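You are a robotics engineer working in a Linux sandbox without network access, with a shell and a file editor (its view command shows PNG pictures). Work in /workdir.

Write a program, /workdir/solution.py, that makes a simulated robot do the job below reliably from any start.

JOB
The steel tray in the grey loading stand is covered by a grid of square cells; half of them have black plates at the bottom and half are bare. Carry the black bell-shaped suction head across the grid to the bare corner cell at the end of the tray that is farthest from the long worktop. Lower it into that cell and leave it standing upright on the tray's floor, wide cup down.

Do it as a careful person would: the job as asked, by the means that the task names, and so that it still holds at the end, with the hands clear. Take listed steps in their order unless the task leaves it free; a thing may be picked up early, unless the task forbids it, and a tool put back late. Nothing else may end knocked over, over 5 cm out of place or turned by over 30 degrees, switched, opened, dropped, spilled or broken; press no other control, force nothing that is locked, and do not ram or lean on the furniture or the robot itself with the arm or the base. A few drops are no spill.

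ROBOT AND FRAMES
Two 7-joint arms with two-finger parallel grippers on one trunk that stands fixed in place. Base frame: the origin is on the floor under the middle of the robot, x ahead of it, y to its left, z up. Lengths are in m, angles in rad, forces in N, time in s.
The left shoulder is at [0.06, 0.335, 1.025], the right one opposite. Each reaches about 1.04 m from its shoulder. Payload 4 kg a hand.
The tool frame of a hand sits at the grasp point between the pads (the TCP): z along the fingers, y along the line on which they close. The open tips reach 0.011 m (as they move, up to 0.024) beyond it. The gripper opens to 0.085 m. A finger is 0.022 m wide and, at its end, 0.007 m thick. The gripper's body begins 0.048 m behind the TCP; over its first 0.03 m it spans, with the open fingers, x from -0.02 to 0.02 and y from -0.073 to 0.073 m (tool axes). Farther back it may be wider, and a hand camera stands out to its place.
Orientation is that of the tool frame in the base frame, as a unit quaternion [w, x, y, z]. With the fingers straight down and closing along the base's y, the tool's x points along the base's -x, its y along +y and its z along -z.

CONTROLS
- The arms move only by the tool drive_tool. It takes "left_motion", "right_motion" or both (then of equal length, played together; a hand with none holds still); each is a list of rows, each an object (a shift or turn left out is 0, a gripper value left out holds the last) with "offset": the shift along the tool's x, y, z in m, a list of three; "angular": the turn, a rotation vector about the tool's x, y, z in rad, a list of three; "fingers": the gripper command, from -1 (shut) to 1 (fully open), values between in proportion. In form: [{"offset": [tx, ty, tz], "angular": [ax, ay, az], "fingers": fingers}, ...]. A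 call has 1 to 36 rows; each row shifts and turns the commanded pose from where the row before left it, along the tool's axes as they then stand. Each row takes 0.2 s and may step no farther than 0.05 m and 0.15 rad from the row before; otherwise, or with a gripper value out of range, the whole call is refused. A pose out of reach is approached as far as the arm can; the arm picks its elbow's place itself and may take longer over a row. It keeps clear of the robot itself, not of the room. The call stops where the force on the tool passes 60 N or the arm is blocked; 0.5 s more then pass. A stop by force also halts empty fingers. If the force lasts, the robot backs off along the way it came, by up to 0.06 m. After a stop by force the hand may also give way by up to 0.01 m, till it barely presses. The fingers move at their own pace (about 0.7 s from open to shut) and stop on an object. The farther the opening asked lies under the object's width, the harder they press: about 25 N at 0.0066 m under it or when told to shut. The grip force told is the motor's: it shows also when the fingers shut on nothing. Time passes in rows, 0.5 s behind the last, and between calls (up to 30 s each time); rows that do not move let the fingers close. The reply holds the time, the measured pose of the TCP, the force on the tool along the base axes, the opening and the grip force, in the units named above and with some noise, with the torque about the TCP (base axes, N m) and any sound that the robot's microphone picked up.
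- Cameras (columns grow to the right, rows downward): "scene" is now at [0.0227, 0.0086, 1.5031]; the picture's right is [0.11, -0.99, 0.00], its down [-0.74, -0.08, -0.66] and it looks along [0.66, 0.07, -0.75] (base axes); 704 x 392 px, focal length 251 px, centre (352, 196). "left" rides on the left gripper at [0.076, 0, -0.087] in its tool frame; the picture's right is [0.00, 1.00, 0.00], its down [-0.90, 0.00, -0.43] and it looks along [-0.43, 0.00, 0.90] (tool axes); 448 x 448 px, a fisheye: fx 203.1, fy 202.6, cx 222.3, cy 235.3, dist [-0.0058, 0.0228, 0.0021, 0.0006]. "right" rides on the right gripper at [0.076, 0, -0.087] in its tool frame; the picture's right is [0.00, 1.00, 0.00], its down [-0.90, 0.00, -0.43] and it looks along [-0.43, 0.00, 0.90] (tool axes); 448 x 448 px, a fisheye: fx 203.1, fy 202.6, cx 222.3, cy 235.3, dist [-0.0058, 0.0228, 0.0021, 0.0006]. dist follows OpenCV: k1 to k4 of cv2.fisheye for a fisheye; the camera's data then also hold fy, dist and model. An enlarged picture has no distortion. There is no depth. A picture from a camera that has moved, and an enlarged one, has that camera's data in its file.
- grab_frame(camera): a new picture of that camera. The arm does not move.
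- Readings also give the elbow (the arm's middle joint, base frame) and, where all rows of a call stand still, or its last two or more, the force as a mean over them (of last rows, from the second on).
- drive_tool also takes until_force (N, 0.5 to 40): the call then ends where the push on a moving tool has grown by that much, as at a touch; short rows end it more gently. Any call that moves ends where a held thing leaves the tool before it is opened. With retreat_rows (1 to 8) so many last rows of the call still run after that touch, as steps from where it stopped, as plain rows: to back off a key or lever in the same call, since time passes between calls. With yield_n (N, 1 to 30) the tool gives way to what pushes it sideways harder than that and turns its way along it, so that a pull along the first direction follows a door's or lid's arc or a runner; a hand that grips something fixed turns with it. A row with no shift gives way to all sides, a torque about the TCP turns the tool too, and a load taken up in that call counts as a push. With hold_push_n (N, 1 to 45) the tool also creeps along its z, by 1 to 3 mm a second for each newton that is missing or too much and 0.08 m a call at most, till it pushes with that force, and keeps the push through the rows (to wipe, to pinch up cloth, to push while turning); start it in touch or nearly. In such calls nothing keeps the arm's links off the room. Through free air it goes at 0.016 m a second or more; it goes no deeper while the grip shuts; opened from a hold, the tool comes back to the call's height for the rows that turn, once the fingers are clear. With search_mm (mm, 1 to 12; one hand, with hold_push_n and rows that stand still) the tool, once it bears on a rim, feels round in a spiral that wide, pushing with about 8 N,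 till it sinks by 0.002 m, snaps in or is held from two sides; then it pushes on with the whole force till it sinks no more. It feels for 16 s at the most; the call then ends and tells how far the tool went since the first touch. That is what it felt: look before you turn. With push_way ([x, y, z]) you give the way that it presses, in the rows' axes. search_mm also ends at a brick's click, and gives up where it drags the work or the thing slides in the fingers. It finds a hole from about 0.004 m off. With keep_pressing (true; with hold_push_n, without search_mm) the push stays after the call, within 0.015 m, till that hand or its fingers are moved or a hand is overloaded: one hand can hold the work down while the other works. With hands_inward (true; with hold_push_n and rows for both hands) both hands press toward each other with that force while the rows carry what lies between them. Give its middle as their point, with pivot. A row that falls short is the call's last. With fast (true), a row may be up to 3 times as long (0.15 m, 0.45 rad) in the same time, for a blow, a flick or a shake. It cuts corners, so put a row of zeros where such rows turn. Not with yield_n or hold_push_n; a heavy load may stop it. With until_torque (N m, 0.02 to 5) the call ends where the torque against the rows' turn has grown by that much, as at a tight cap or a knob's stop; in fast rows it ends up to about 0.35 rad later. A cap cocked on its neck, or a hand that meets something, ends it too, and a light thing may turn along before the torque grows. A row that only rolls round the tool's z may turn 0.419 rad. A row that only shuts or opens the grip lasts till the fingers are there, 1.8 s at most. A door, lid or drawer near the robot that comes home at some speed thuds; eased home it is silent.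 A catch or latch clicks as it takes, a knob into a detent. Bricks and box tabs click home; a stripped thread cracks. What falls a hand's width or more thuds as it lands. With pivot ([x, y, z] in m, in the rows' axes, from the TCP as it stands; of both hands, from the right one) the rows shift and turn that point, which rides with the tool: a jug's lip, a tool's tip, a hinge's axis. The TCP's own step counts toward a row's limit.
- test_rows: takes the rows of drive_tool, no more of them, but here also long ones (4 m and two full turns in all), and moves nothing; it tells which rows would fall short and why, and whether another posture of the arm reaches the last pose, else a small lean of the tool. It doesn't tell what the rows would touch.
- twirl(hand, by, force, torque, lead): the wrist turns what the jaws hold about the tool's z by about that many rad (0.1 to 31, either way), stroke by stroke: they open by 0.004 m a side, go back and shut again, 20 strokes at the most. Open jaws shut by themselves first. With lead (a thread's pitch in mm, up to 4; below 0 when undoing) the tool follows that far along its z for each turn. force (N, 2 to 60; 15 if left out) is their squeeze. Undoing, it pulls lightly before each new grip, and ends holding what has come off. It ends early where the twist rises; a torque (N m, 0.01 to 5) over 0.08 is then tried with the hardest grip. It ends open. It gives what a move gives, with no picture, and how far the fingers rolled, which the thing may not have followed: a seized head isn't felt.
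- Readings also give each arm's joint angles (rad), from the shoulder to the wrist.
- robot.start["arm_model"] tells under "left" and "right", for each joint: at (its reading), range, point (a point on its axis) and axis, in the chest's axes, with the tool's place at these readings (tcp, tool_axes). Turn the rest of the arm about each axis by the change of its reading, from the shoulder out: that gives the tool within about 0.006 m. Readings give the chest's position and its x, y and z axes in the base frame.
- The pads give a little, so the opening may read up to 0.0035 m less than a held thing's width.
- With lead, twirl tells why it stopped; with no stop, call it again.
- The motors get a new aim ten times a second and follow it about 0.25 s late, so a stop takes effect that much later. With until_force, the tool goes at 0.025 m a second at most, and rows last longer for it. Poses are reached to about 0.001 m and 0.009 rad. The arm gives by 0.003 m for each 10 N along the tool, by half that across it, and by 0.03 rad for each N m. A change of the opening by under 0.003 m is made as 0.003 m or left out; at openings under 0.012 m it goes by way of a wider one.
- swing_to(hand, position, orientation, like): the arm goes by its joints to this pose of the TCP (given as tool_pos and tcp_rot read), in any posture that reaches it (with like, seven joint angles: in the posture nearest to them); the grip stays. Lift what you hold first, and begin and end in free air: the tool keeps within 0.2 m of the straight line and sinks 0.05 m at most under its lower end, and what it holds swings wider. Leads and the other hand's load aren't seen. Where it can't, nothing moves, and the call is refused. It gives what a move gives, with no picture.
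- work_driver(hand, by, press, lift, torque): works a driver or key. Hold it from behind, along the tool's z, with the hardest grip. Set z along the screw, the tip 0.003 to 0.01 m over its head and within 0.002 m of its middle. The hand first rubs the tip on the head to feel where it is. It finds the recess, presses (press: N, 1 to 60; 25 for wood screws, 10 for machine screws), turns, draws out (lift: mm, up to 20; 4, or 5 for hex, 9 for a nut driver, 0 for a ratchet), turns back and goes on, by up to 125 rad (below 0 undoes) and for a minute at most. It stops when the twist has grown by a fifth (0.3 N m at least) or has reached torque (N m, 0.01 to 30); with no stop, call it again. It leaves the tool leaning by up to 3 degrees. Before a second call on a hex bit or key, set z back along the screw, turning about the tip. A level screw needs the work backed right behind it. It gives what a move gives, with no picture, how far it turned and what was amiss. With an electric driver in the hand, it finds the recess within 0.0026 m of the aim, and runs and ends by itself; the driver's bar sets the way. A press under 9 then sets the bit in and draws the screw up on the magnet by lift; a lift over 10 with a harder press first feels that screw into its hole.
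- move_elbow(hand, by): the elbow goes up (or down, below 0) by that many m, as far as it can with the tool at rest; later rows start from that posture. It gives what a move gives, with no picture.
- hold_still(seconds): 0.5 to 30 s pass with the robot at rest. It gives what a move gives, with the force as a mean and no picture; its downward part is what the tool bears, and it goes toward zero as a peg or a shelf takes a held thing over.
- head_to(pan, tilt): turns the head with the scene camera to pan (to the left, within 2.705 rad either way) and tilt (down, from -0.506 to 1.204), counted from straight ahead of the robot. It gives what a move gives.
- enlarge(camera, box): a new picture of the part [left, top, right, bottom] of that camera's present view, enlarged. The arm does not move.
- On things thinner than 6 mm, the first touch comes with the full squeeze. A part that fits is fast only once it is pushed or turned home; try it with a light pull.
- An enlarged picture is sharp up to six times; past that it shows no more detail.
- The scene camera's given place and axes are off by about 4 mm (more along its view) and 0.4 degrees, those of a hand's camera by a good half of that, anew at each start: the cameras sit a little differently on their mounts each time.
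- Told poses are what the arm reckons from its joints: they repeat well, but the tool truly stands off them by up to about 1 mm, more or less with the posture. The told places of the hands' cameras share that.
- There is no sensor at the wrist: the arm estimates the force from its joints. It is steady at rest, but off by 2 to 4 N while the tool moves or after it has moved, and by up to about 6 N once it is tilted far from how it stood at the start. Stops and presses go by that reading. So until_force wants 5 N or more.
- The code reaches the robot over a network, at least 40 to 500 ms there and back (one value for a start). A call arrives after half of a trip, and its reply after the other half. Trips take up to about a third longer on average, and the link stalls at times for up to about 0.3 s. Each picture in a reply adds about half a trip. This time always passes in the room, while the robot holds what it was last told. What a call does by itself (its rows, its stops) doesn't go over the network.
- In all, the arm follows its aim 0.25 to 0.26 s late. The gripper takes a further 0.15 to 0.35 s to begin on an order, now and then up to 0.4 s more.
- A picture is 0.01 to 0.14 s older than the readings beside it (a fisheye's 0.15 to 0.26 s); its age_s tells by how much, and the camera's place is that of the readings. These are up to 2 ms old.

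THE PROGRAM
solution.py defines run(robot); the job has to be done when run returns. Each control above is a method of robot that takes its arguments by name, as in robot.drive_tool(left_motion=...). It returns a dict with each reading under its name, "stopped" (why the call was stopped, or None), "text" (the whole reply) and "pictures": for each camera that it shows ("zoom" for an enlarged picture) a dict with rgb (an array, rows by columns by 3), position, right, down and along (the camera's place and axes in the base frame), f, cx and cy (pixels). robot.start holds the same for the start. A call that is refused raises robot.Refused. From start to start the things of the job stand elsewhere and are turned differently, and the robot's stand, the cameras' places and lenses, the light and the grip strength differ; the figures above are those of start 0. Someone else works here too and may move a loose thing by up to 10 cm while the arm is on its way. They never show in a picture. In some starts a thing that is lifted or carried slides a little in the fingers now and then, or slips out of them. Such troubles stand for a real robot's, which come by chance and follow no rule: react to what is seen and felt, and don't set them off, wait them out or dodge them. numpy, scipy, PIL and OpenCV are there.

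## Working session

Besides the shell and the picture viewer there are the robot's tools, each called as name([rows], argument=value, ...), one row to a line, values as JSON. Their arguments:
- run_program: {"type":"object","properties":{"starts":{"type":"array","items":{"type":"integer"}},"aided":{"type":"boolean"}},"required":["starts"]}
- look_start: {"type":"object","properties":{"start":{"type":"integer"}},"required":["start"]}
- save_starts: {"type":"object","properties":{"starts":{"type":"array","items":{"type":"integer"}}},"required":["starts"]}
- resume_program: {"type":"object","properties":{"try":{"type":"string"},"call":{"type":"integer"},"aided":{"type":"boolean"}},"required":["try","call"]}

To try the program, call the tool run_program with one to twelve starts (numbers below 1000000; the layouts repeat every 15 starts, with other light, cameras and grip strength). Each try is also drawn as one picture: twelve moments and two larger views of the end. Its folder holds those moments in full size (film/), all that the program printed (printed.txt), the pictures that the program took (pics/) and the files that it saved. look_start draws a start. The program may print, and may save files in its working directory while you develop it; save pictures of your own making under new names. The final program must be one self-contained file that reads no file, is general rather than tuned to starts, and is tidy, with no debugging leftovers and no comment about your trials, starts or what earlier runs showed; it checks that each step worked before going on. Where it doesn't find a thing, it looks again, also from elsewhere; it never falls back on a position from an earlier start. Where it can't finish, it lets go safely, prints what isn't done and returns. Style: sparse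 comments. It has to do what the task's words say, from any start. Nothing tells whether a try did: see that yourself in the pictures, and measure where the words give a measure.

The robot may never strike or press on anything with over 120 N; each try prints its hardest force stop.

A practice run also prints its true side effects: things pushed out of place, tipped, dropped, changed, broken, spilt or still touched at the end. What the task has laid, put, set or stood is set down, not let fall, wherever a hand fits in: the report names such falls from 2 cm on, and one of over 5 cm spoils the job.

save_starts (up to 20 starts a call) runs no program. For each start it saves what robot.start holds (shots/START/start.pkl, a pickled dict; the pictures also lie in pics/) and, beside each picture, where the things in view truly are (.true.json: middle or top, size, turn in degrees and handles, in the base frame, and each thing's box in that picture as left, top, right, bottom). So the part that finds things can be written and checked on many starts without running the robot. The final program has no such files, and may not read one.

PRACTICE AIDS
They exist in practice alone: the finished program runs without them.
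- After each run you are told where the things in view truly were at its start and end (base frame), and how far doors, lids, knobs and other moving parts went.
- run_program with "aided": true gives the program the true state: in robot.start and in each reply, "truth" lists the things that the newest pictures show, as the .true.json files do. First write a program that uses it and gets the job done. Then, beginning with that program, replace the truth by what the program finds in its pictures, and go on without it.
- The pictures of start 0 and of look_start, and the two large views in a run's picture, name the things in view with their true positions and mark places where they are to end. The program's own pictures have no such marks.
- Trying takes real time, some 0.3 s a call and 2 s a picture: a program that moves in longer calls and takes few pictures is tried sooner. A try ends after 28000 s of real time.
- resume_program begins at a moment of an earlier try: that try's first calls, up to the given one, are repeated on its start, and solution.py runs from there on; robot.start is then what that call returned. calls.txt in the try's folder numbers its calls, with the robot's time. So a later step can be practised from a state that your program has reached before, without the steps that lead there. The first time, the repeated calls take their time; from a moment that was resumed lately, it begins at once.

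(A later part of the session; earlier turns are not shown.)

run_program(starts=[3000,3001,3002,3003,3004,3005,3006,3007,3008,3009,3010,3011])

```text
start 3000: the program ran to its end; ended at 102 s after 72 calls; force stops 0; side effects: none; picture: runs/024_start3000/film.png
truly, at the start (base frame, m): suction head middle [0.677, 0.285, 0.89], turned 73.0 degrees; first outer open grid cell top [0.764, -0.153, 0.795], turned 135.0 degrees; loading stand middle [0.782, 0.001, 0.43], turned 135.0 degrees; abrasive disc middle [0.245, 0.599, 0.961], turned to 0.0 degrees (shut 0.0, open 360.0); disc deburrer plug middle [0.321, 0.467, 0.912], turned 135.0 degrees; disc deburrer cord middle [0.357, 0.524, 0.896]; red-ringed short bush middle [0.444, 0.688, 0.902], turned 135.0 degrees; machined bush middle [0.49, 0.642, 0.902], turned 135.0 degrees; finished part carrier middle [0.467, 0.665, 0.876], turned 135.0 degrees; machined bush middle [0.491, 0.735, 0.902], turned 135.0 degrees; machined bush middle [0.537, 0.689, 0.902], turned 135.0 degrees; parts scale middle [0.375, 0.856, 0.879], turned 135.0 degrees; reject bin middle [0.092, 0.813, 0.915], turned 135.0 degrees; square cover plate middle [0.629, 0.61, 0.871], turned 131.0 degrees
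truly, at the end (base frame, m): suction head middle [0.765, -0.153, 0.825], turned 46.0 degrees; first outer open grid cell top [0.764, -0.153, 0.795], turned 135.0 degrees; loading stand middle [0.782, 0.001, 0.43], turned 135.0 degrees; disc deburrer plug middle [0.321, 0.467, 0.912], turned 135.0 degrees; disc deburrer cord middle [0.357, 0.524, 0.896]; machined bush middle [0.49, 0.642, 0.902], turned 135.0 degrees; abrasive disc middle [0.245, 0.599, 0.961], turned to 0.0 degrees (shut 0.0, open 360.0); red-ringed short bush middle [0.444, 0.688, 0.902], turned 135.0 degrees; finished part carrier middle [0.467, 0.665, 0.876], turned 135.0 degrees; machined bush middle [0.537, 0.689, 0.902], turned 135.0 degrees; square cover plate middle [0.629, 0.61, 0.871], turned 131.0 degrees; machined bush middle [0.491, 0.735, 0.902], turned 135.0 degrees; square cover plate middle [0.704, 0.537, 0.871], turned 136.0 degrees
truly, parts that move: abrasive disc turns from 0 (shut) to 360 (open) degrees: 0 at the start, 0 to 0 on the way, 0 at the end; vent button slides from 0 (shut) to 3 (open) mm: -0 at the start, -0 to -0 on the way, -0 at the end; sliding carrier plate slides from 0 (shut) to 240 (open) mm: 0 at the start, 0 to 0 on the way, 0 at the end
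The suction head stands in the bare corner cell.

start 3001: the program ran to its end; ended at 94 s after 77 calls; force stops 0; side effects: none; picture: runs/024_start3001/film.png
truly, at the start (base frame, m): suction head middle [0.742, 0.293, 0.89], turned -102.0 degrees; first outer open grid cell top [0.764, -0.224, 0.795], turned 135.0 degrees; loading stand middle [0.782, -0.07, 0.43], turned 135.0 degrees; abrasive disc middle [0.245, 0.528, 0.961], turned to 0.0 degrees (shut 0.0, open 360.0); disc deburrer cord middle [0.357, 0.453, 0.896]; red-ringed short bush middle [0.444, 0.617, 0.902], turned 135.0 degrees; disc deburrer plug middle [0.321, 0.396, 0.912], turned 135.0 degrees; machined bush middle [0.49, 0.571, 0.902], turned 135.0 degrees; finished part carrier middle [0.467, 0.594, 0.876], turned 135.0 degrees; machined bush middle [0.491, 0.665, 0.902], turned 135.0 degrees; parts scale middle [0.375, 0.785, 0.879], turned 135.0 degrees; machined bush middle [0.537, 0.619, 0.902], turned 135.0 degrees; reject bin middle [0.092, 0.742, 0.915], turned 135.0 degrees; lid middle [0.255, 0.919, 0.933], turned 135.0 degrees; parts scale tare button middle [0.397, 0.885, 0.889], slid to -0.0 (shut 0.0, open 0.002); sample tin middle [0.255, 0.919, 0.9], turned 135.0 degrees
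truly, at the end (base frame, m): suction head middle [0.764, -0.223, 0.825], turned -132.0 degrees; first outer open grid cell top [0.764, -0.224, 0.795], turned 135.0 degrees; loading stand middle [0.782, -0.07, 0.43], turned 135.0 degrees; machined bush middle [0.49, 0.571, 0.902], turned 135.0 degrees; disc deburrer cord middle [0.357, 0.453, 0.896]; disc deburrer plug middle [0.321, 0.396, 0.912], turned 135.0 degrees; abrasive disc middle [0.245, 0.528, 0.961], turned to 0.0 degrees (shut 0.0, open 360.0); red-ringed short bush middle [0.444, 0.617, 0.902], turned 135.0 degrees; finished part carrier middle [0.467, 0.594, 0.876], turned 135.0 degrees; machined bush middle [0.537, 0.619, 0.902], turned 135.0 degrees; machined bush middle [0.491, 0.665, 0.902], turned 135.0 degrees; square cover plate middle [0.73, 0.575, 0.871], turned 131.0 degrees; parts scale middle [0.375, 0.785, 0.879], turned 135.0 degrees
truly, parts that move: abrasive disc turns from 0 (shut) to 360 (open) degrees: 0 at the start, 0 to 0 on the way, 0 at the end; parts scale tare button slides from 0 (shut) to 2 (open) mm: -0 at the start, -0 to -0 on the way, -0 at the end; vent button slides from 0 (shut) to 3 (open) mm: -0 at the start, -0 to -0 on the way, -0 at the end; sliding carrier plate slides from 0 (shut) to 240 (open) mm: 0 at the start, 0 to 0 on the way, 0 at the end
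The suction head stands in the bare corner cell.

start 3002: the program ran to its end; ended at 91 s after 73 calls; force stops 0; side effects: none; picture: runs/024_start3002/film.png
truly, at the start (base frame, m): suction head middle [0.513, 0.197, 0.89], turned 61.0 degrees; first outer open grid cell top [0.693, -0.153, 0.795], turned 135.0 degrees; loading stand middle [0.711, 0.001, 0.43], turned 135.0 degrees; vent button middle [0.513, 0.197, 0.922], slid to -0.0 (shut 0.0, open 0.003); disc deburrer plug middle [0.25, 0.467, 0.912], turned 135.0 degrees; disc deburrer cord middle [0.286, 0.524, 0.896]; black nest plate middle [0.626, 0.009, 0.8], turned 135.0 degrees
truly, at the end (base frame, m): suction head middle [0.694, -0.152, 0.825], turned 29.0 degrees; first outer open grid cell top [0.693, -0.153, 0.795], turned 135.0 degrees; loading stand middle [0.711, 0.001, 0.43], turned 135.0 degrees; machined bush middle [0.419, 0.642, 0.902], turned 135.0 degrees; disc deburrer plug middle [0.25, 0.467, 0.912], turned 135.0 degrees; disc deburrer cord middle [0.286, 0.524, 0.896]; square cover plate middle [0.549, 0.619, 0.871], turned 131.0 degrees; machined bush middle [0.467, 0.689, 0.902], turned 135.0 degrees; square cover plate middle [0.624, 0.547, 0.871], turned 136.0 degrees; finished part carrier middle [0.396, 0.665, 0.876], turned 135.0 degrees; red-ringed short bush middle [0.373, 0.688, 0.902], turned 135.0 degrees; abrasive disc middle [0.175, 0.599, 0.961], turned to 0.0 degrees (shut 0.0, open 360.0); machined bush middle [0.421, 0.735, 0.902], turned 135.0 degrees
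truly, parts that move: vent button slides from 0 (shut) to 3 (open) mm: -0 at the start, -0 to -0 on the way, -0 at the end; abrasive disc turns from 0 (shut) to 360 (open) degrees: 0 at the start, 0 to 0 on the way, 0 at the end; sliding carrier plate slides from 0 (shut) to 240 (open) mm: 0 at the start, 0 to 0 on the way, 0 at the end
The suction head stands in the bare corner cell.

start 3003: the program ran to its end; ended at 89 s after 73 calls; force stops 0; side effects: none; picture: runs/024_start3003/film.png
truly, at the start (base frame, m): suction head middle [0.518, 0.16, 0.89], turned -33.0 degrees; first outer open grid cell top [0.693, -0.153, 0.795], turned 135.0 degrees; loading stand middle [0.711, 0.001, 0.43], turned 135.0 degrees; vent button middle [0.518, 0.16, 0.922], slid to -0.0 (shut 0.0, open 0.003); black nest plate middle [0.626, 0.009, 0.8], turned 135.0 degrees; disc deburrer plug middle [0.25, 0.467, 0.912], turned 135.0 degrees; steel cell grid middle [0.742, 0.033, 0.817], turned 135.0 degrees; sliding carrier plate middle [0.761, 0.045, 0.826], slid to 0.0 (shut 0.0, open 0.24); steel parts tray middle [0.743, 0.034, 0.812], turned 135.0 degrees; black nest plate middle [0.766, 0.148, 0.8], turned 135.0 degrees; disc deburrer cord middle [0.286, 0.524, 0.896]
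truly, at the end (base frame, m): suction head middle [0.694, -0.152, 0.825], turned -51.0 degrees; first outer open grid cell top [0.693, -0.153, 0.795], turned 135.0 degrees; loading stand middle [0.711, 0.001, 0.43], turned 135.0 degrees; machined bush middle [0.419, 0.642, 0.902], turned 135.0 degrees; disc deburrer plug middle [0.25, 0.467, 0.912], turned 135.0 degrees; disc deburrer cord middle [0.286, 0.524, 0.896]; square cover plate middle [0.615, 0.553, 0.871], turned 131.0 degrees; machined bush middle [0.467, 0.689, 0.902], turned 135.0 degrees; finished part carrier middle [0.396, 0.665, 0.876], turned 135.0 degrees; red-ringed short bush middle [0.373, 0.688, 0.902], turned 135.0 degrees; abrasive disc middle [0.175, 0.599, 0.961], turned to 0.0 degrees (shut 0.0, open 360.0); square cover plate middle [0.691, 0.48, 0.871], turned 136.0 degrees; machined bush middle [0.421, 0.735, 0.902], turned 135.0 degrees
truly, parts that move: vent button slides from 0 (shut) to 3 (open) mm: -0 at the start, -0 to -0 on the way, -0 at the end; sliding carrier plate slides from 0 (shut) to 240 (open) mm: 0 at the start, 0 to 0 on the way, 0 at the end; abrasive disc turns from 0 (shut) to 360 (open) degrees: 0 at the start, 0 to 0 on the way, 0 at the end
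The suction head stands in the bare corner cell.

start 3004: the program ran to its end; ended at 92 s after 69 calls; force stops 0; side effects: none; picture: runs/024_start3004/film.png
truly, at the start (base frame, m): suction head middle [0.542, 0.149, 0.89], turned -89.0 degrees; first outer open grid cell top [0.764, -0.153, 0.795], turned 135.0 degrees; loading stand middle [0.782, 0.001, 0.43], turned 135.0 degrees; vent button middle [0.542, 0.149, 0.922], slid to -0.0 (shut 0.0, open 0.003); disc deburrer plug middle [0.321, 0.467, 0.912], turned 135.0 degrees; black nest plate middle [0.697, 0.009, 0.8], turned 135.0 degrees; disc deburrer cord middle [0.357, 0.524, 0.896]
truly, at the end (base frame, m): suction head middle [0.764, -0.152, 0.825], turned -117.0 degrees; first outer open grid cell top [0.764, -0.153, 0.795], turned 135.0 degrees; loading stand middle [0.782, 0.001, 0.43], turned 135.0 degrees; disc deburrer plug middle [0.321, 0.467, 0.912], turned 135.0 degrees; disc deburrer cord middle [0.357, 0.524, 0.896]; machined bush middle [0.49, 0.642, 0.902], turned 135.0 degrees; abrasive disc middle [0.245, 0.599, 0.961], turned to 0.0 degrees (shut 0.0, open 360.0); red-ringed short bush middle [0.444, 0.688, 0.902], turned 135.0 degrees; finished part carrier middle [0.467, 0.665, 0.876], turned 135.0 degrees; machined bush middle [0.537, 0.689, 0.902], turned 135.0 degrees; square cover plate middle [0.605, 0.634, 0.871], turned 131.0 degrees; machined bush middle [0.491, 0.735, 0.902], turned 135.0 degrees; square cover plate middle [0.68, 0.561, 0.871], turned 136.0 degrees
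truly, parts that move: vent button slides from 0 (shut) to 3 (open) mm: -0 at the start, -0 to -0 on the way, -0 at the end; abrasive disc turns from 0 (shut) to 360 (open) degrees: 0 at the start, 0 to 0 on the way, 0 at the end; sliding carrier plate slides from 0 (shut) to 240 (open) mm: 0 at the start, 0 to 0 on the way, 0 at the end
The suction head stands in the bare corner cell.

start 3005: the program ran to its end; ended at 98 s after 75 calls; force stops 0; side effects: none; picture: runs/024_start3005/film.png
truly, at the start (base frame, m): suction head middle [0.742, 0.366, 0.89], turned -16.0 degrees; first outer open grid cell top [0.764, -0.153, 0.795], turned 135.0 degrees; loading stand middle [0.782, 0.001, 0.43], turned 135.0 degrees; abrasive disc middle [0.245, 0.599, 0.961], turned to 0.0 degrees (shut 0.0, open 360.0); disc deburrer plug middle [0.321, 0.467, 0.912], turned 135.0 degrees; disc deburrer cord middle [0.357, 0.524, 0.896]; red-ringed short bush middle [0.444, 0.688, 0.902], turned 135.0 degrees; machined bush middle [0.49, 0.642, 0.902], turned 135.0 degrees; finished part carrier middle [0.467, 0.665, 0.876], turned 135.0 degrees; machined bush middle [0.491, 0.735, 0.902], turned 135.0 degrees; machined bush middle [0.537, 0.689, 0.902], turned 135.0 degrees; reject bin middle [0.092, 0.813, 0.915], turned 135.0 degrees; parts scale middle [0.375, 0.856, 0.879], turned 135.0 degrees; black nest plate middle [0.697, 0.009, 0.8], turned 135.0 degrees
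truly, at the end (base frame, m): suction head middle [0.765, -0.153, 0.825], turned -58.0 degrees; first outer open grid cell top [0.764, -0.153, 0.795], turned 135.0 degrees; loading stand middle [0.782, 0.001, 0.43], turned 135.0 degrees; disc deburrer plug middle [0.321, 0.467, 0.912], turned 135.0 degrees; disc deburrer cord middle [0.357, 0.524, 0.896]; machined bush middle [0.49, 0.642, 0.902], turned 135.0 degrees; abrasive disc middle [0.245, 0.599, 0.961], turned to 0.0 degrees (shut 0.0, open 360.0); red-ringed short bush middle [0.444, 0.688, 0.902], turned 135.0 degrees; finished part carrier middle [0.467, 0.665, 0.876], turned 135.0 degrees; machined bush middle [0.537, 0.689, 0.902], turned 135.0 degrees; square cover plate middle [0.622, 0.617, 0.871], turned 131.0 degrees; machined bush middle [0.491, 0.735, 0.902], turned 135.0 degrees; square cover plate middle [0.697, 0.544, 0.871], turned 136.0 degrees
truly, parts that move: abrasive disc turns from 0 (shut) to 360 (open) degrees: 0 at the start, 0 to 0 on the way, 0 at the end; vent button slides from 0 (shut) to 3 (open) mm: -0 at the start, -0 to -0 on the way, -0 at the end; sliding carrier plate slides from 0 (shut) to 240 (open) mm: 0 at the start, 0 to 0 on the way, 0 at the end
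The suction head stands in the bare corner cell.

start 3006: the program ran to its end; ended at 106 s after 75 calls; force stops 0; side effects: none; picture: runs/024_start3006/film.png
truly, at the start (base frame, m): suction head middle [0.671, 0.291, 0.89], turned 14.0 degrees; loading stand middle [0.746, -0.034, 0.43], turned 135.0 degrees; abrasive disc middle [0.21, 0.564, 0.961], turned to 0.0 degrees (shut 0.0, open 360.0); disc deburrer cord middle [0.321, 0.489, 0.896]; disc deburrer plug middle [0.286, 0.431, 0.912], turned 135.0 degrees; red-ringed short bush middle [0.408, 0.652, 0.902], turned 135.0 degrees; machined bush middle [0.454, 0.606, 0.902], turned 135.0 degrees; finished part carrier middle [0.431, 0.629, 0.876], turned 135.0 degrees; machined bush middle [0.456, 0.7, 0.902], turned 135.0 degrees; machined bush middle [0.502, 0.654, 0.902], turned 135.0 degrees; parts scale middle [0.339, 0.82, 0.879], turned 135.0 degrees; reject bin middle [0.057, 0.778, 0.915], turned 135.0 degrees; parts scale tare button middle [0.361, 0.92, 0.889], slid to -0.0 (shut 0.0, open 0.002); lid middle [0.219, 0.955, 0.933], turned 135.0 degrees; sample tin middle [0.219, 0.955, 0.9], turned 135.0 degrees; square cover plate middle [0.653, 0.569, 0.871], turned 131.0 degrees
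truly, at the end (base frame, m): suction head middle [0.729, -0.187, 0.825], turned -16.0 degrees; first outer open grid cell top [0.728, -0.188, 0.795], turned 135.0 degrees; loading stand middle [0.746, -0.034, 0.43], turned 135.0 degrees; machined bush middle [0.454, 0.606, 0.902], turned 135.0 degrees; disc deburrer plug middle [0.286, 0.431, 0.912], turned 135.0 degrees; disc deburrer cord middle [0.321, 0.489, 0.896]; machined bush middle [0.502, 0.654, 0.902], turned 135.0 degrees; red-ringed short bush middle [0.408, 0.652, 0.902], turned 135.0 degrees; finished part carrier middle [0.431, 0.629, 0.876], turned 135.0 degrees; abrasive disc middle [0.21, 0.564, 0.961], turned to 0.0 degrees (shut 0.0, open 360.0); machined bush middle [0.456, 0.7, 0.902], turned 135.0 degrees; square cover plate middle [0.653, 0.569, 0.871], turned 131.0 degrees; square cover plate middle [0.729, 0.496, 0.871], turned 136.0 degrees
truly, parts that move: abrasive disc turns from 0 (shut) to 360 (open) degrees: 0 at the start, 0 to 0 on the way, 0 at the end; parts scale tare button slides from 0 (shut) to 2 (open) mm: -0 at the start, -0 to -0 on the way, -0 at the end; vent button slides from 0 (shut) to 3 (open) mm: -0 at the start, -0 to -0 on the way, -0 at the end; sliding carrier plate slides from 0 (shut) to 240 (open) mm: 0 at the start, 0 to 0 on the way, 0 at the end
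The suction head stands in the bare corner cell.

start 3007: the program ran to its end; ended at 92 s after 77 calls; force stops 0; side effects: none; picture: runs/024_start3007/film.png
truly, at the start (base frame, m): suction head middle [0.694, 0.261, 0.89], turned -38.0 degrees; first outer open grid cell top [0.728, -0.188, 0.795], turned 135.0 degrees; loading stand middle [0.746, -0.034, 0.43], turned 135.0 degrees; abrasive disc middle [0.21, 0.564, 0.961], turned to 0.0 degrees (shut 0.0, open 360.0); disc deburrer cord middle [0.321, 0.489, 0.896]; disc deburrer plug middle [0.286, 0.431, 0.912], turned 135.0 degrees; red-ringed short bush middle [0.408, 0.652, 0.902], turned 135.0 degrees; machined bush middle [0.454, 0.606, 0.902], turned 135.0 degrees; finished part carrier middle [0.431, 0.629, 0.876], turned 135.0 degrees; machined bush middle [0.456, 0.7, 0.902], turned 135.0 degrees; machined bush middle [0.502, 0.654, 0.902], turned 135.0 degrees; parts scale middle [0.339, 0.82, 0.879], turned 135.0 degrees; reject bin middle [0.057, 0.778, 0.915], turned 135.0 degrees; parts scale tare button middle [0.361, 0.92, 0.889], slid to -0.0 (shut 0.0, open 0.002); lid middle [0.219, 0.955, 0.933], turned 135.0 degrees; sample tin middle [0.219, 0.955, 0.9], turned 135.0 degrees
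truly, at the end (base frame, m): suction head middle [0.729, -0.188, 0.825], turned -65.0 degrees; first outer open grid cell top [0.728, -0.188, 0.795], turned 135.0 degrees; loading stand middle [0.746, -0.034, 0.43], turned 135.0 degrees; machined bush middle [0.454, 0.606, 0.902], turned 135.0 degrees; disc deburrer plug middle [0.286, 0.431, 0.912], turned 135.0 degrees; disc deburrer cord middle [0.321, 0.489, 0.896]; machined bush middle [0.502, 0.654, 0.902], turned 135.0 degrees; red-ringed short bush middle [0.408, 0.652, 0.902], turned 135.0 degrees; finished part carrier middle [0.431, 0.629, 0.876], turned 135.0 degrees; abrasive disc middle [0.21, 0.564, 0.961], turned to 0.0 degrees (shut 0.0, open 360.0); machined bush middle [0.456, 0.7, 0.902], turned 135.0 degrees; square cover plate middle [0.71, 0.625, 0.871], turned 131.0 degrees; square cover plate middle [0.786, 0.552, 0.871], turned 136.0 degrees
truly, parts that move: abrasive disc turns from 0 (shut) to 360 (open) degrees: 0 at the start, 0 to 0 on the way, 0 at the end; parts scale tare button slides from 0 (shut) to 2 (open) mm: -0 at the start, -0 to -0 on the way, -0 at the end; vent button slides from 0 (shut) to 3 (open) mm: -0 at the start, -0 to -0 on the way, -0 at the end; sliding carrier plate slides from 0 (shut) to 240 (open) mm: 0 at the start, 0 to 0 on the way, 0 at the end
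The suction head stands in the bare corner cell.

start 3008: the program ran to its end; ended at 112 s after 104 calls; force stops 0; side effects: none; picture: runs/024_start3008/film.png
truly, at the start (base frame, m): suction head middle [0.424, 0.047, 0.89], turned -138.0 degrees; first outer open grid cell top [0.728, -0.188, 0.795], turned 135.0 degrees; loading stand middle [0.746, -0.034, 0.43], turned 135.0 degrees; vent button middle [0.424, 0.047, 0.922], slid to -0.0 (shut 0.0, open 0.003); black nest plate middle [0.662, -0.026, 0.8], turned 135.0 degrees; disc deburrer plug middle [0.286, 0.431, 0.912], turned 135.0 degrees; steel cell grid middle [0.777, -0.003, 0.817], turned 135.0 degrees; disc deburrer cord middle [0.321, 0.489, 0.896]; sliding carrier plate middle [0.796, 0.01, 0.826], slid to 0.0 (shut 0.0, open 0.24); steel parts tray middle [0.778, -0.001, 0.812], turned 135.0 degrees; black nest plate middle [0.801, 0.113, 0.8], turned 135.0 degrees
truly, at the end (base frame, m): suction head middle [0.73, -0.188, 0.825], turned -171.0 degrees; first outer open grid cell top [0.728, -0.188, 0.795], turned 135.0 degrees; loading stand middle [0.746, -0.034, 0.43], turned 135.0 degrees; machined bush middle [0.454, 0.606, 0.902], turned 135.0 degrees; disc deburrer plug middle [0.286, 0.431, 0.912], turned 135.0 degrees; disc deburrer cord middle [0.321, 0.489, 0.896]; machined bush middle [0.502, 0.654, 0.902], turned 135.0 degrees; red-ringed short bush middle [0.408, 0.652, 0.902], turned 135.0 degrees; finished part carrier middle [0.431, 0.629, 0.876], turned 135.0 degrees; abrasive disc middle [0.21, 0.564, 0.961], turned to 0.0 degrees (shut 0.0, open 360.0); machined bush middle [0.456, 0.7, 0.902], turned 135.0 degrees; square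 cover plate middle [0.688, 0.603, 0.871], turned 131.0 degrees; square cover plate middle [0.764, 0.53, 0.871], turned 136.0 degrees
truly, parts that move: vent button slides from 0 (shut) to 3 (open) mm: -0 at the start, -0 to -0 on the way, -0 at the end; sliding carrier plate slides from 0 (shut) to 240 (open) mm: 0 at the start, 0 to 0 on the way, 0 at the end; abrasive disc turns from 0 (shut) to 360 (open) degrees: 0 at the start, 0 to 0 on the way, 0 at the end
The suction head stands in the bare corner cell.

start 3009: the program ran to its end; ended at 91 s after 70 calls; force stops 0; side effects: none; picture: runs/024_start3009/film.png
truly, at the start (base frame, m): suction head middle [0.619, 0.282, 0.89], turned -78.0 degrees; first outer open grid cell top [0.728, -0.118, 0.795], turned 135.0 degrees; loading stand middle [0.746, 0.036, 0.43], turned 135.0 degrees; abrasive disc middle [0.21, 0.634, 0.961], turned to 0.0 degrees (shut 0.0, open 360.0); disc deburrer plug middle [0.286, 0.502, 0.912], turned 135.0 degrees; disc deburrer cord middle [0.321, 0.56, 0.896]; red-ringed short bush middle [0.408, 0.723, 0.902], turned 135.0 degrees; machined bush middle [0.454, 0.677, 0.902], turned 135.0 degrees; finished part carrier middle [0.431, 0.7, 0.876], turned 135.0 degrees; machined bush middle [0.456, 0.771, 0.902], turned 135.0 degrees; machined bush middle [0.502, 0.725, 0.902], turned 135.0 degrees; parts scale middle [0.339, 0.891, 0.879], turned 135.0 degrees; square cover plate middle [0.588, 0.651, 0.871], turned 131.0 degrees; reject bin middle [0.057, 0.849, 0.915], turned 135.0 degrees
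truly, at the end (base frame, m): suction head middle [0.728, -0.117, 0.825], turned -105.0 degrees; loading stand middle [0.746, 0.036, 0.43], turned 135.0 degrees; disc deburrer plug middle [0.286, 0.502, 0.912], turned 135.0 degrees; disc deburrer cord middle [0.321, 0.56, 0.896]; machined bush middle [0.454, 0.677, 0.902], turned 135.0 degrees; abrasive disc middle [0.21, 0.634, 0.961], turned to 0.0 degrees (shut 0.0, open 360.0); square cover plate middle [0.588, 0.651, 0.871], turned 131.0 degrees; finished part carrier middle [0.431, 0.7, 0.876], turned 135.0 degrees; machined bush middle [0.502, 0.725, 0.902], turned 135.0 degrees; red-ringed short bush middle [0.408, 0.723, 0.902], turned 135.0 degrees; square cover plate middle [0.664, 0.578, 0.871], turned 136.0 degrees; machined bush middle [0.456, 0.771, 0.902], turned 135.0 degrees
truly, parts that move: abrasive disc turns from 0 (shut) to 360 (open) degrees: 0 at the start, 0 to 0 on the way, 0 at the end; vent button slides from 0 (shut) to 3 (open) mm: -0 at the start, -0 to -0 on the way, -0 at the end; sliding carrier plate slides from 0 (shut) to 240 (open) mm: 0 at the start, 0 to 0 on the way, 0 at the end
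The suction head stands in the bare corner cell.

start 3010: the program ran to its end; ended at 99 s after 76 calls; force stops 0; side effects: none; picture: runs/024_start3010/film.png
truly, at the start (base frame, m): suction head middle [0.703, 0.284, 0.89], turned -96.0 degrees; first outer open grid cell top [0.728, -0.188, 0.795], turned 135.0 degrees; loading stand middle [0.746, -0.034, 0.43], turned 135.0 degrees; abrasive disc middle [0.21, 0.564, 0.961], turned to 0.0 degrees (shut 0.0, open 360.0); disc deburrer cord middle [0.321, 0.489, 0.896]; disc deburrer plug middle [0.286, 0.431, 0.912], turned 135.0 degrees; red-ringed short bush middle [0.408, 0.652, 0.902], turned 135.0 degrees; machined bush middle [0.454, 0.606, 0.902], turned 135.0 degrees; finished part carrier middle [0.431, 0.629, 0.876], turned 135.0 degrees; machined bush middle [0.456, 0.7, 0.902], turned 135.0 degrees; machined bush middle [0.502, 0.654, 0.902], turned 135.0 degrees; parts scale middle [0.339, 0.82, 0.879], turned 135.0 degrees; reject bin middle [0.057, 0.778, 0.915], turned 135.0 degrees; parts scale tare button middle [0.361, 0.92, 0.889], slid to -0.0 (shut 0.0, open 0.002); lid middle [0.219, 0.955, 0.933], turned 135.0 degrees
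truly, at the end (base frame, m): suction head middle [0.728, -0.187, 0.825], turned -123.0 degrees; first outer open grid cell top [0.728, -0.188, 0.795], turned 135.0 degrees; loading stand middle [0.746, -0.034, 0.43], turned 135.0 degrees; machined bush middle [0.454, 0.606, 0.902], turned 135.0 degrees; disc deburrer plug middle [0.286, 0.431, 0.912], turned 135.0 degrees; disc deburrer cord middle [0.321, 0.489, 0.896]; machined bush middle [0.502, 0.654, 0.902], turned 135.0 degrees; red-ringed short bush middle [0.408, 0.652, 0.902], turned 135.0 degrees; finished part carrier middle [0.431, 0.629, 0.876], turned 135.0 degrees; abrasive disc middle [0.21, 0.564, 0.961], turned to 0.0 degrees (shut 0.0, open 360.0); machined bush middle [0.456, 0.7, 0.902], turned 135.0 degrees; square cover plate middle [0.683, 0.598, 0.871], turned 131.0 degrees; square cover plate middle [0.759, 0.525, 0.871], turned 136.0 degrees
truly, parts that move: abrasive disc turns from 0 (shut) to 360 (open) degrees: 0 at the start, 0 to 0 on the way, 0 at the end; parts scale tare button slides from 0 (shut) to 2 (open) mm: -0 at the start, -0 to -0 on the way, -0 at the end; vent button slides from 0 (shut) to 3 (open) mm: -0 at the start, -0 to -0 on the way, -0 at the end; sliding carrier plate slides from 0 (shut) to 240 (open) mm: 0 at the start, 0 to 0 on the way, 0 at the end
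The suction head stands in the bare corner cell.

start 3011: the program ran to its end; ended at 103 s after 73 calls; force stops 0; side effects: none; picture: runs/024_start3011/film.png
truly, at the start (base frame, m): suction head middle [0.653, 0.157, 0.89], turned -160.0 degrees; first outer open grid cell top [0.764, -0.224, 0.795], turned 135.0 degrees; loading stand middle [0.782, -0.07, 0.43], turned 135.0 degrees; abrasive disc middle [0.245, 0.528, 0.961], turned to 0.0 degrees (shut 0.0, open 360.0); disc deburrer cord middle [0.357, 0.453, 0.896]; disc deburrer plug middle [0.321, 0.396, 0.912], turned 135.0 degrees; red-ringed short bush middle [0.444, 0.617, 0.902], turned 135.0 degrees; machined bush middle [0.49, 0.571, 0.902], turned 135.0 degrees; finished part carrier middle [0.467, 0.594, 0.876], turned 135.0 degrees; machined bush middle [0.491, 0.665, 0.902], turned 135.0 degrees; machined bush middle [0.537, 0.619, 0.902], turned 135.0 degrees; parts scale middle [0.375, 0.785, 0.879], turned 135.0 degrees; reject bin middle [0.092, 0.742, 0.915], turned 135.0 degrees; parts scale tare button middle [0.397, 0.885, 0.889], slid to -0.0 (shut 0.0, open 0.002); lid middle [0.255, 0.919, 0.933], turned 135.0 degrees; sample tin middle [0.255, 0.919, 0.9], turned 135.0 degrees
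truly, at the end (base frame, m): suction head middle [0.764, -0.223, 0.825], turned 174.0 degrees; first outer open grid cell top [0.764, -0.224, 0.795], turned 135.0 degrees; loading stand middle [0.782, -0.07, 0.43], turned 135.0 degrees; machined bush middle [0.49, 0.571, 0.902], turned 135.0 degrees; disc deburrer cord middle [0.357, 0.453, 0.896]; disc deburrer plug middle [0.321, 0.396, 0.912], turned 135.0 degrees; abrasive disc middle [0.245, 0.528, 0.961], turned to 0.0 degrees (shut 0.0, open 360.0); red-ringed short bush middle [0.444, 0.617, 0.902], turned 135.0 degrees; finished part carrier middle [0.467, 0.594, 0.876], turned 135.0 degrees; machined bush middle [0.537, 0.619, 0.902], turned 135.0 degrees; machined bush middle [0.491, 0.665, 0.902], turned 135.0 degrees; parts scale middle [0.375, 0.785, 0.879], turned 135.0 degrees; square cover plate middle [0.757, 0.601, 0.871], turned 131.0 degrees
truly, parts that move: abrasive disc turns from 0 (shut) to 360 (open) degrees: 0 at the start, 0 to 0 on the way, 0 at the end; parts scale tare button slides from 0 (shut) to 2 (open) mm: -0 at the start, -0 to -0 on the way, -0 at the end; vent button slides from 0 (shut) to 3 (open) mm: -0 at the start, -0 to -0 on the way, -0 at the end; sliding carrier plate slides from 0 (shut) to 240 (open) mm: 0 at the start, 0 to 0 on the way, 0 at the end
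The suction head stands in the bare corner cell.
```

View /workdir/runs/024_start3008/film.png

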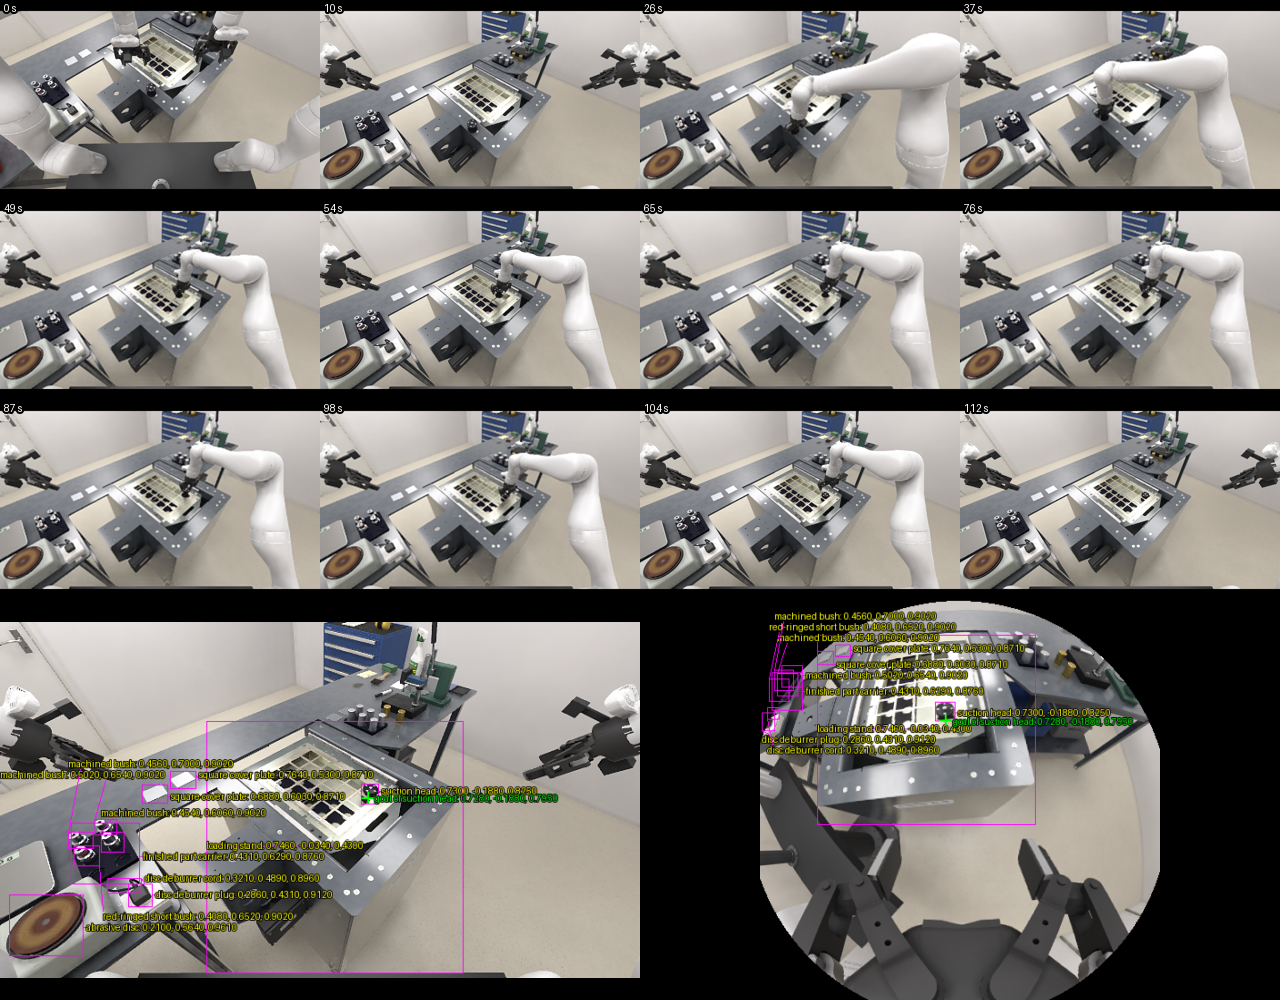

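```bash
cd /workdir && ls runs/024_start3008 runs/024_start3008/pics | tr '\n' ' ' | cut -c1-900; echo; sed -n '20,24p' runs/024_start3008/calls.txt | cut -c1-200; for d in runs/024_*; do echo -n "$(basename $d) enl $(grep -c enlarge $d/calls.txt); "; done
```

```text
runs/024_start3008: calls.txt film film.png pics printed.txt solution.py  runs/024_start3008/pics: 000_left.json 000_left.png 000_right.json 000_right.png 000_scene.json 000_scene.png 005_scene.json 005_scene.png 006_zoom.json 006_zoom.png 010_right.json 010_right.png 012_right.json 012_right.png 015_right.json 015_right.png 019_right.json 019_right.png 025_right.json 025_right.png 028_right.json 028_right.png 030_right.json 030_right.png 032_right.json 032_right.png 035_right.json 035_right.png 037_right.json 037_right.png 039_right.json 039_right.png 049_right.json 049_right.png 050_scene.json 050_scene.png 051_zoom.json 051_zoom.png 053_right.json 053_right.png 058_right.json 058_right.png 070_right.json 070_right.png 071_right.json 071_right.png 082_right.json 082_right.png 083_right.json 083_right.png 095_right.json 095_right.png 096_right.json 096_right.png 104_right.json 104_right

20 35.1 s drive_tool
21 35.3 s grab_frame
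22 37.2 s drive_tool
23 37.4 s grab_frame
24 39.6 s drive_tool
024_start3000 enl 3; 024_start3001 enl 3; 024_start3002 enl 4; 024_start3003 enl 3; 024_start3004 enl 3; 024_start3005 enl 4; 024_start3006 enl 3; 024_start3007 enl 5; 024_start3008 enl 3; 024_start3009 enl 3; 024_start3010 enl 3; 024_start3011 enl 3; 
```

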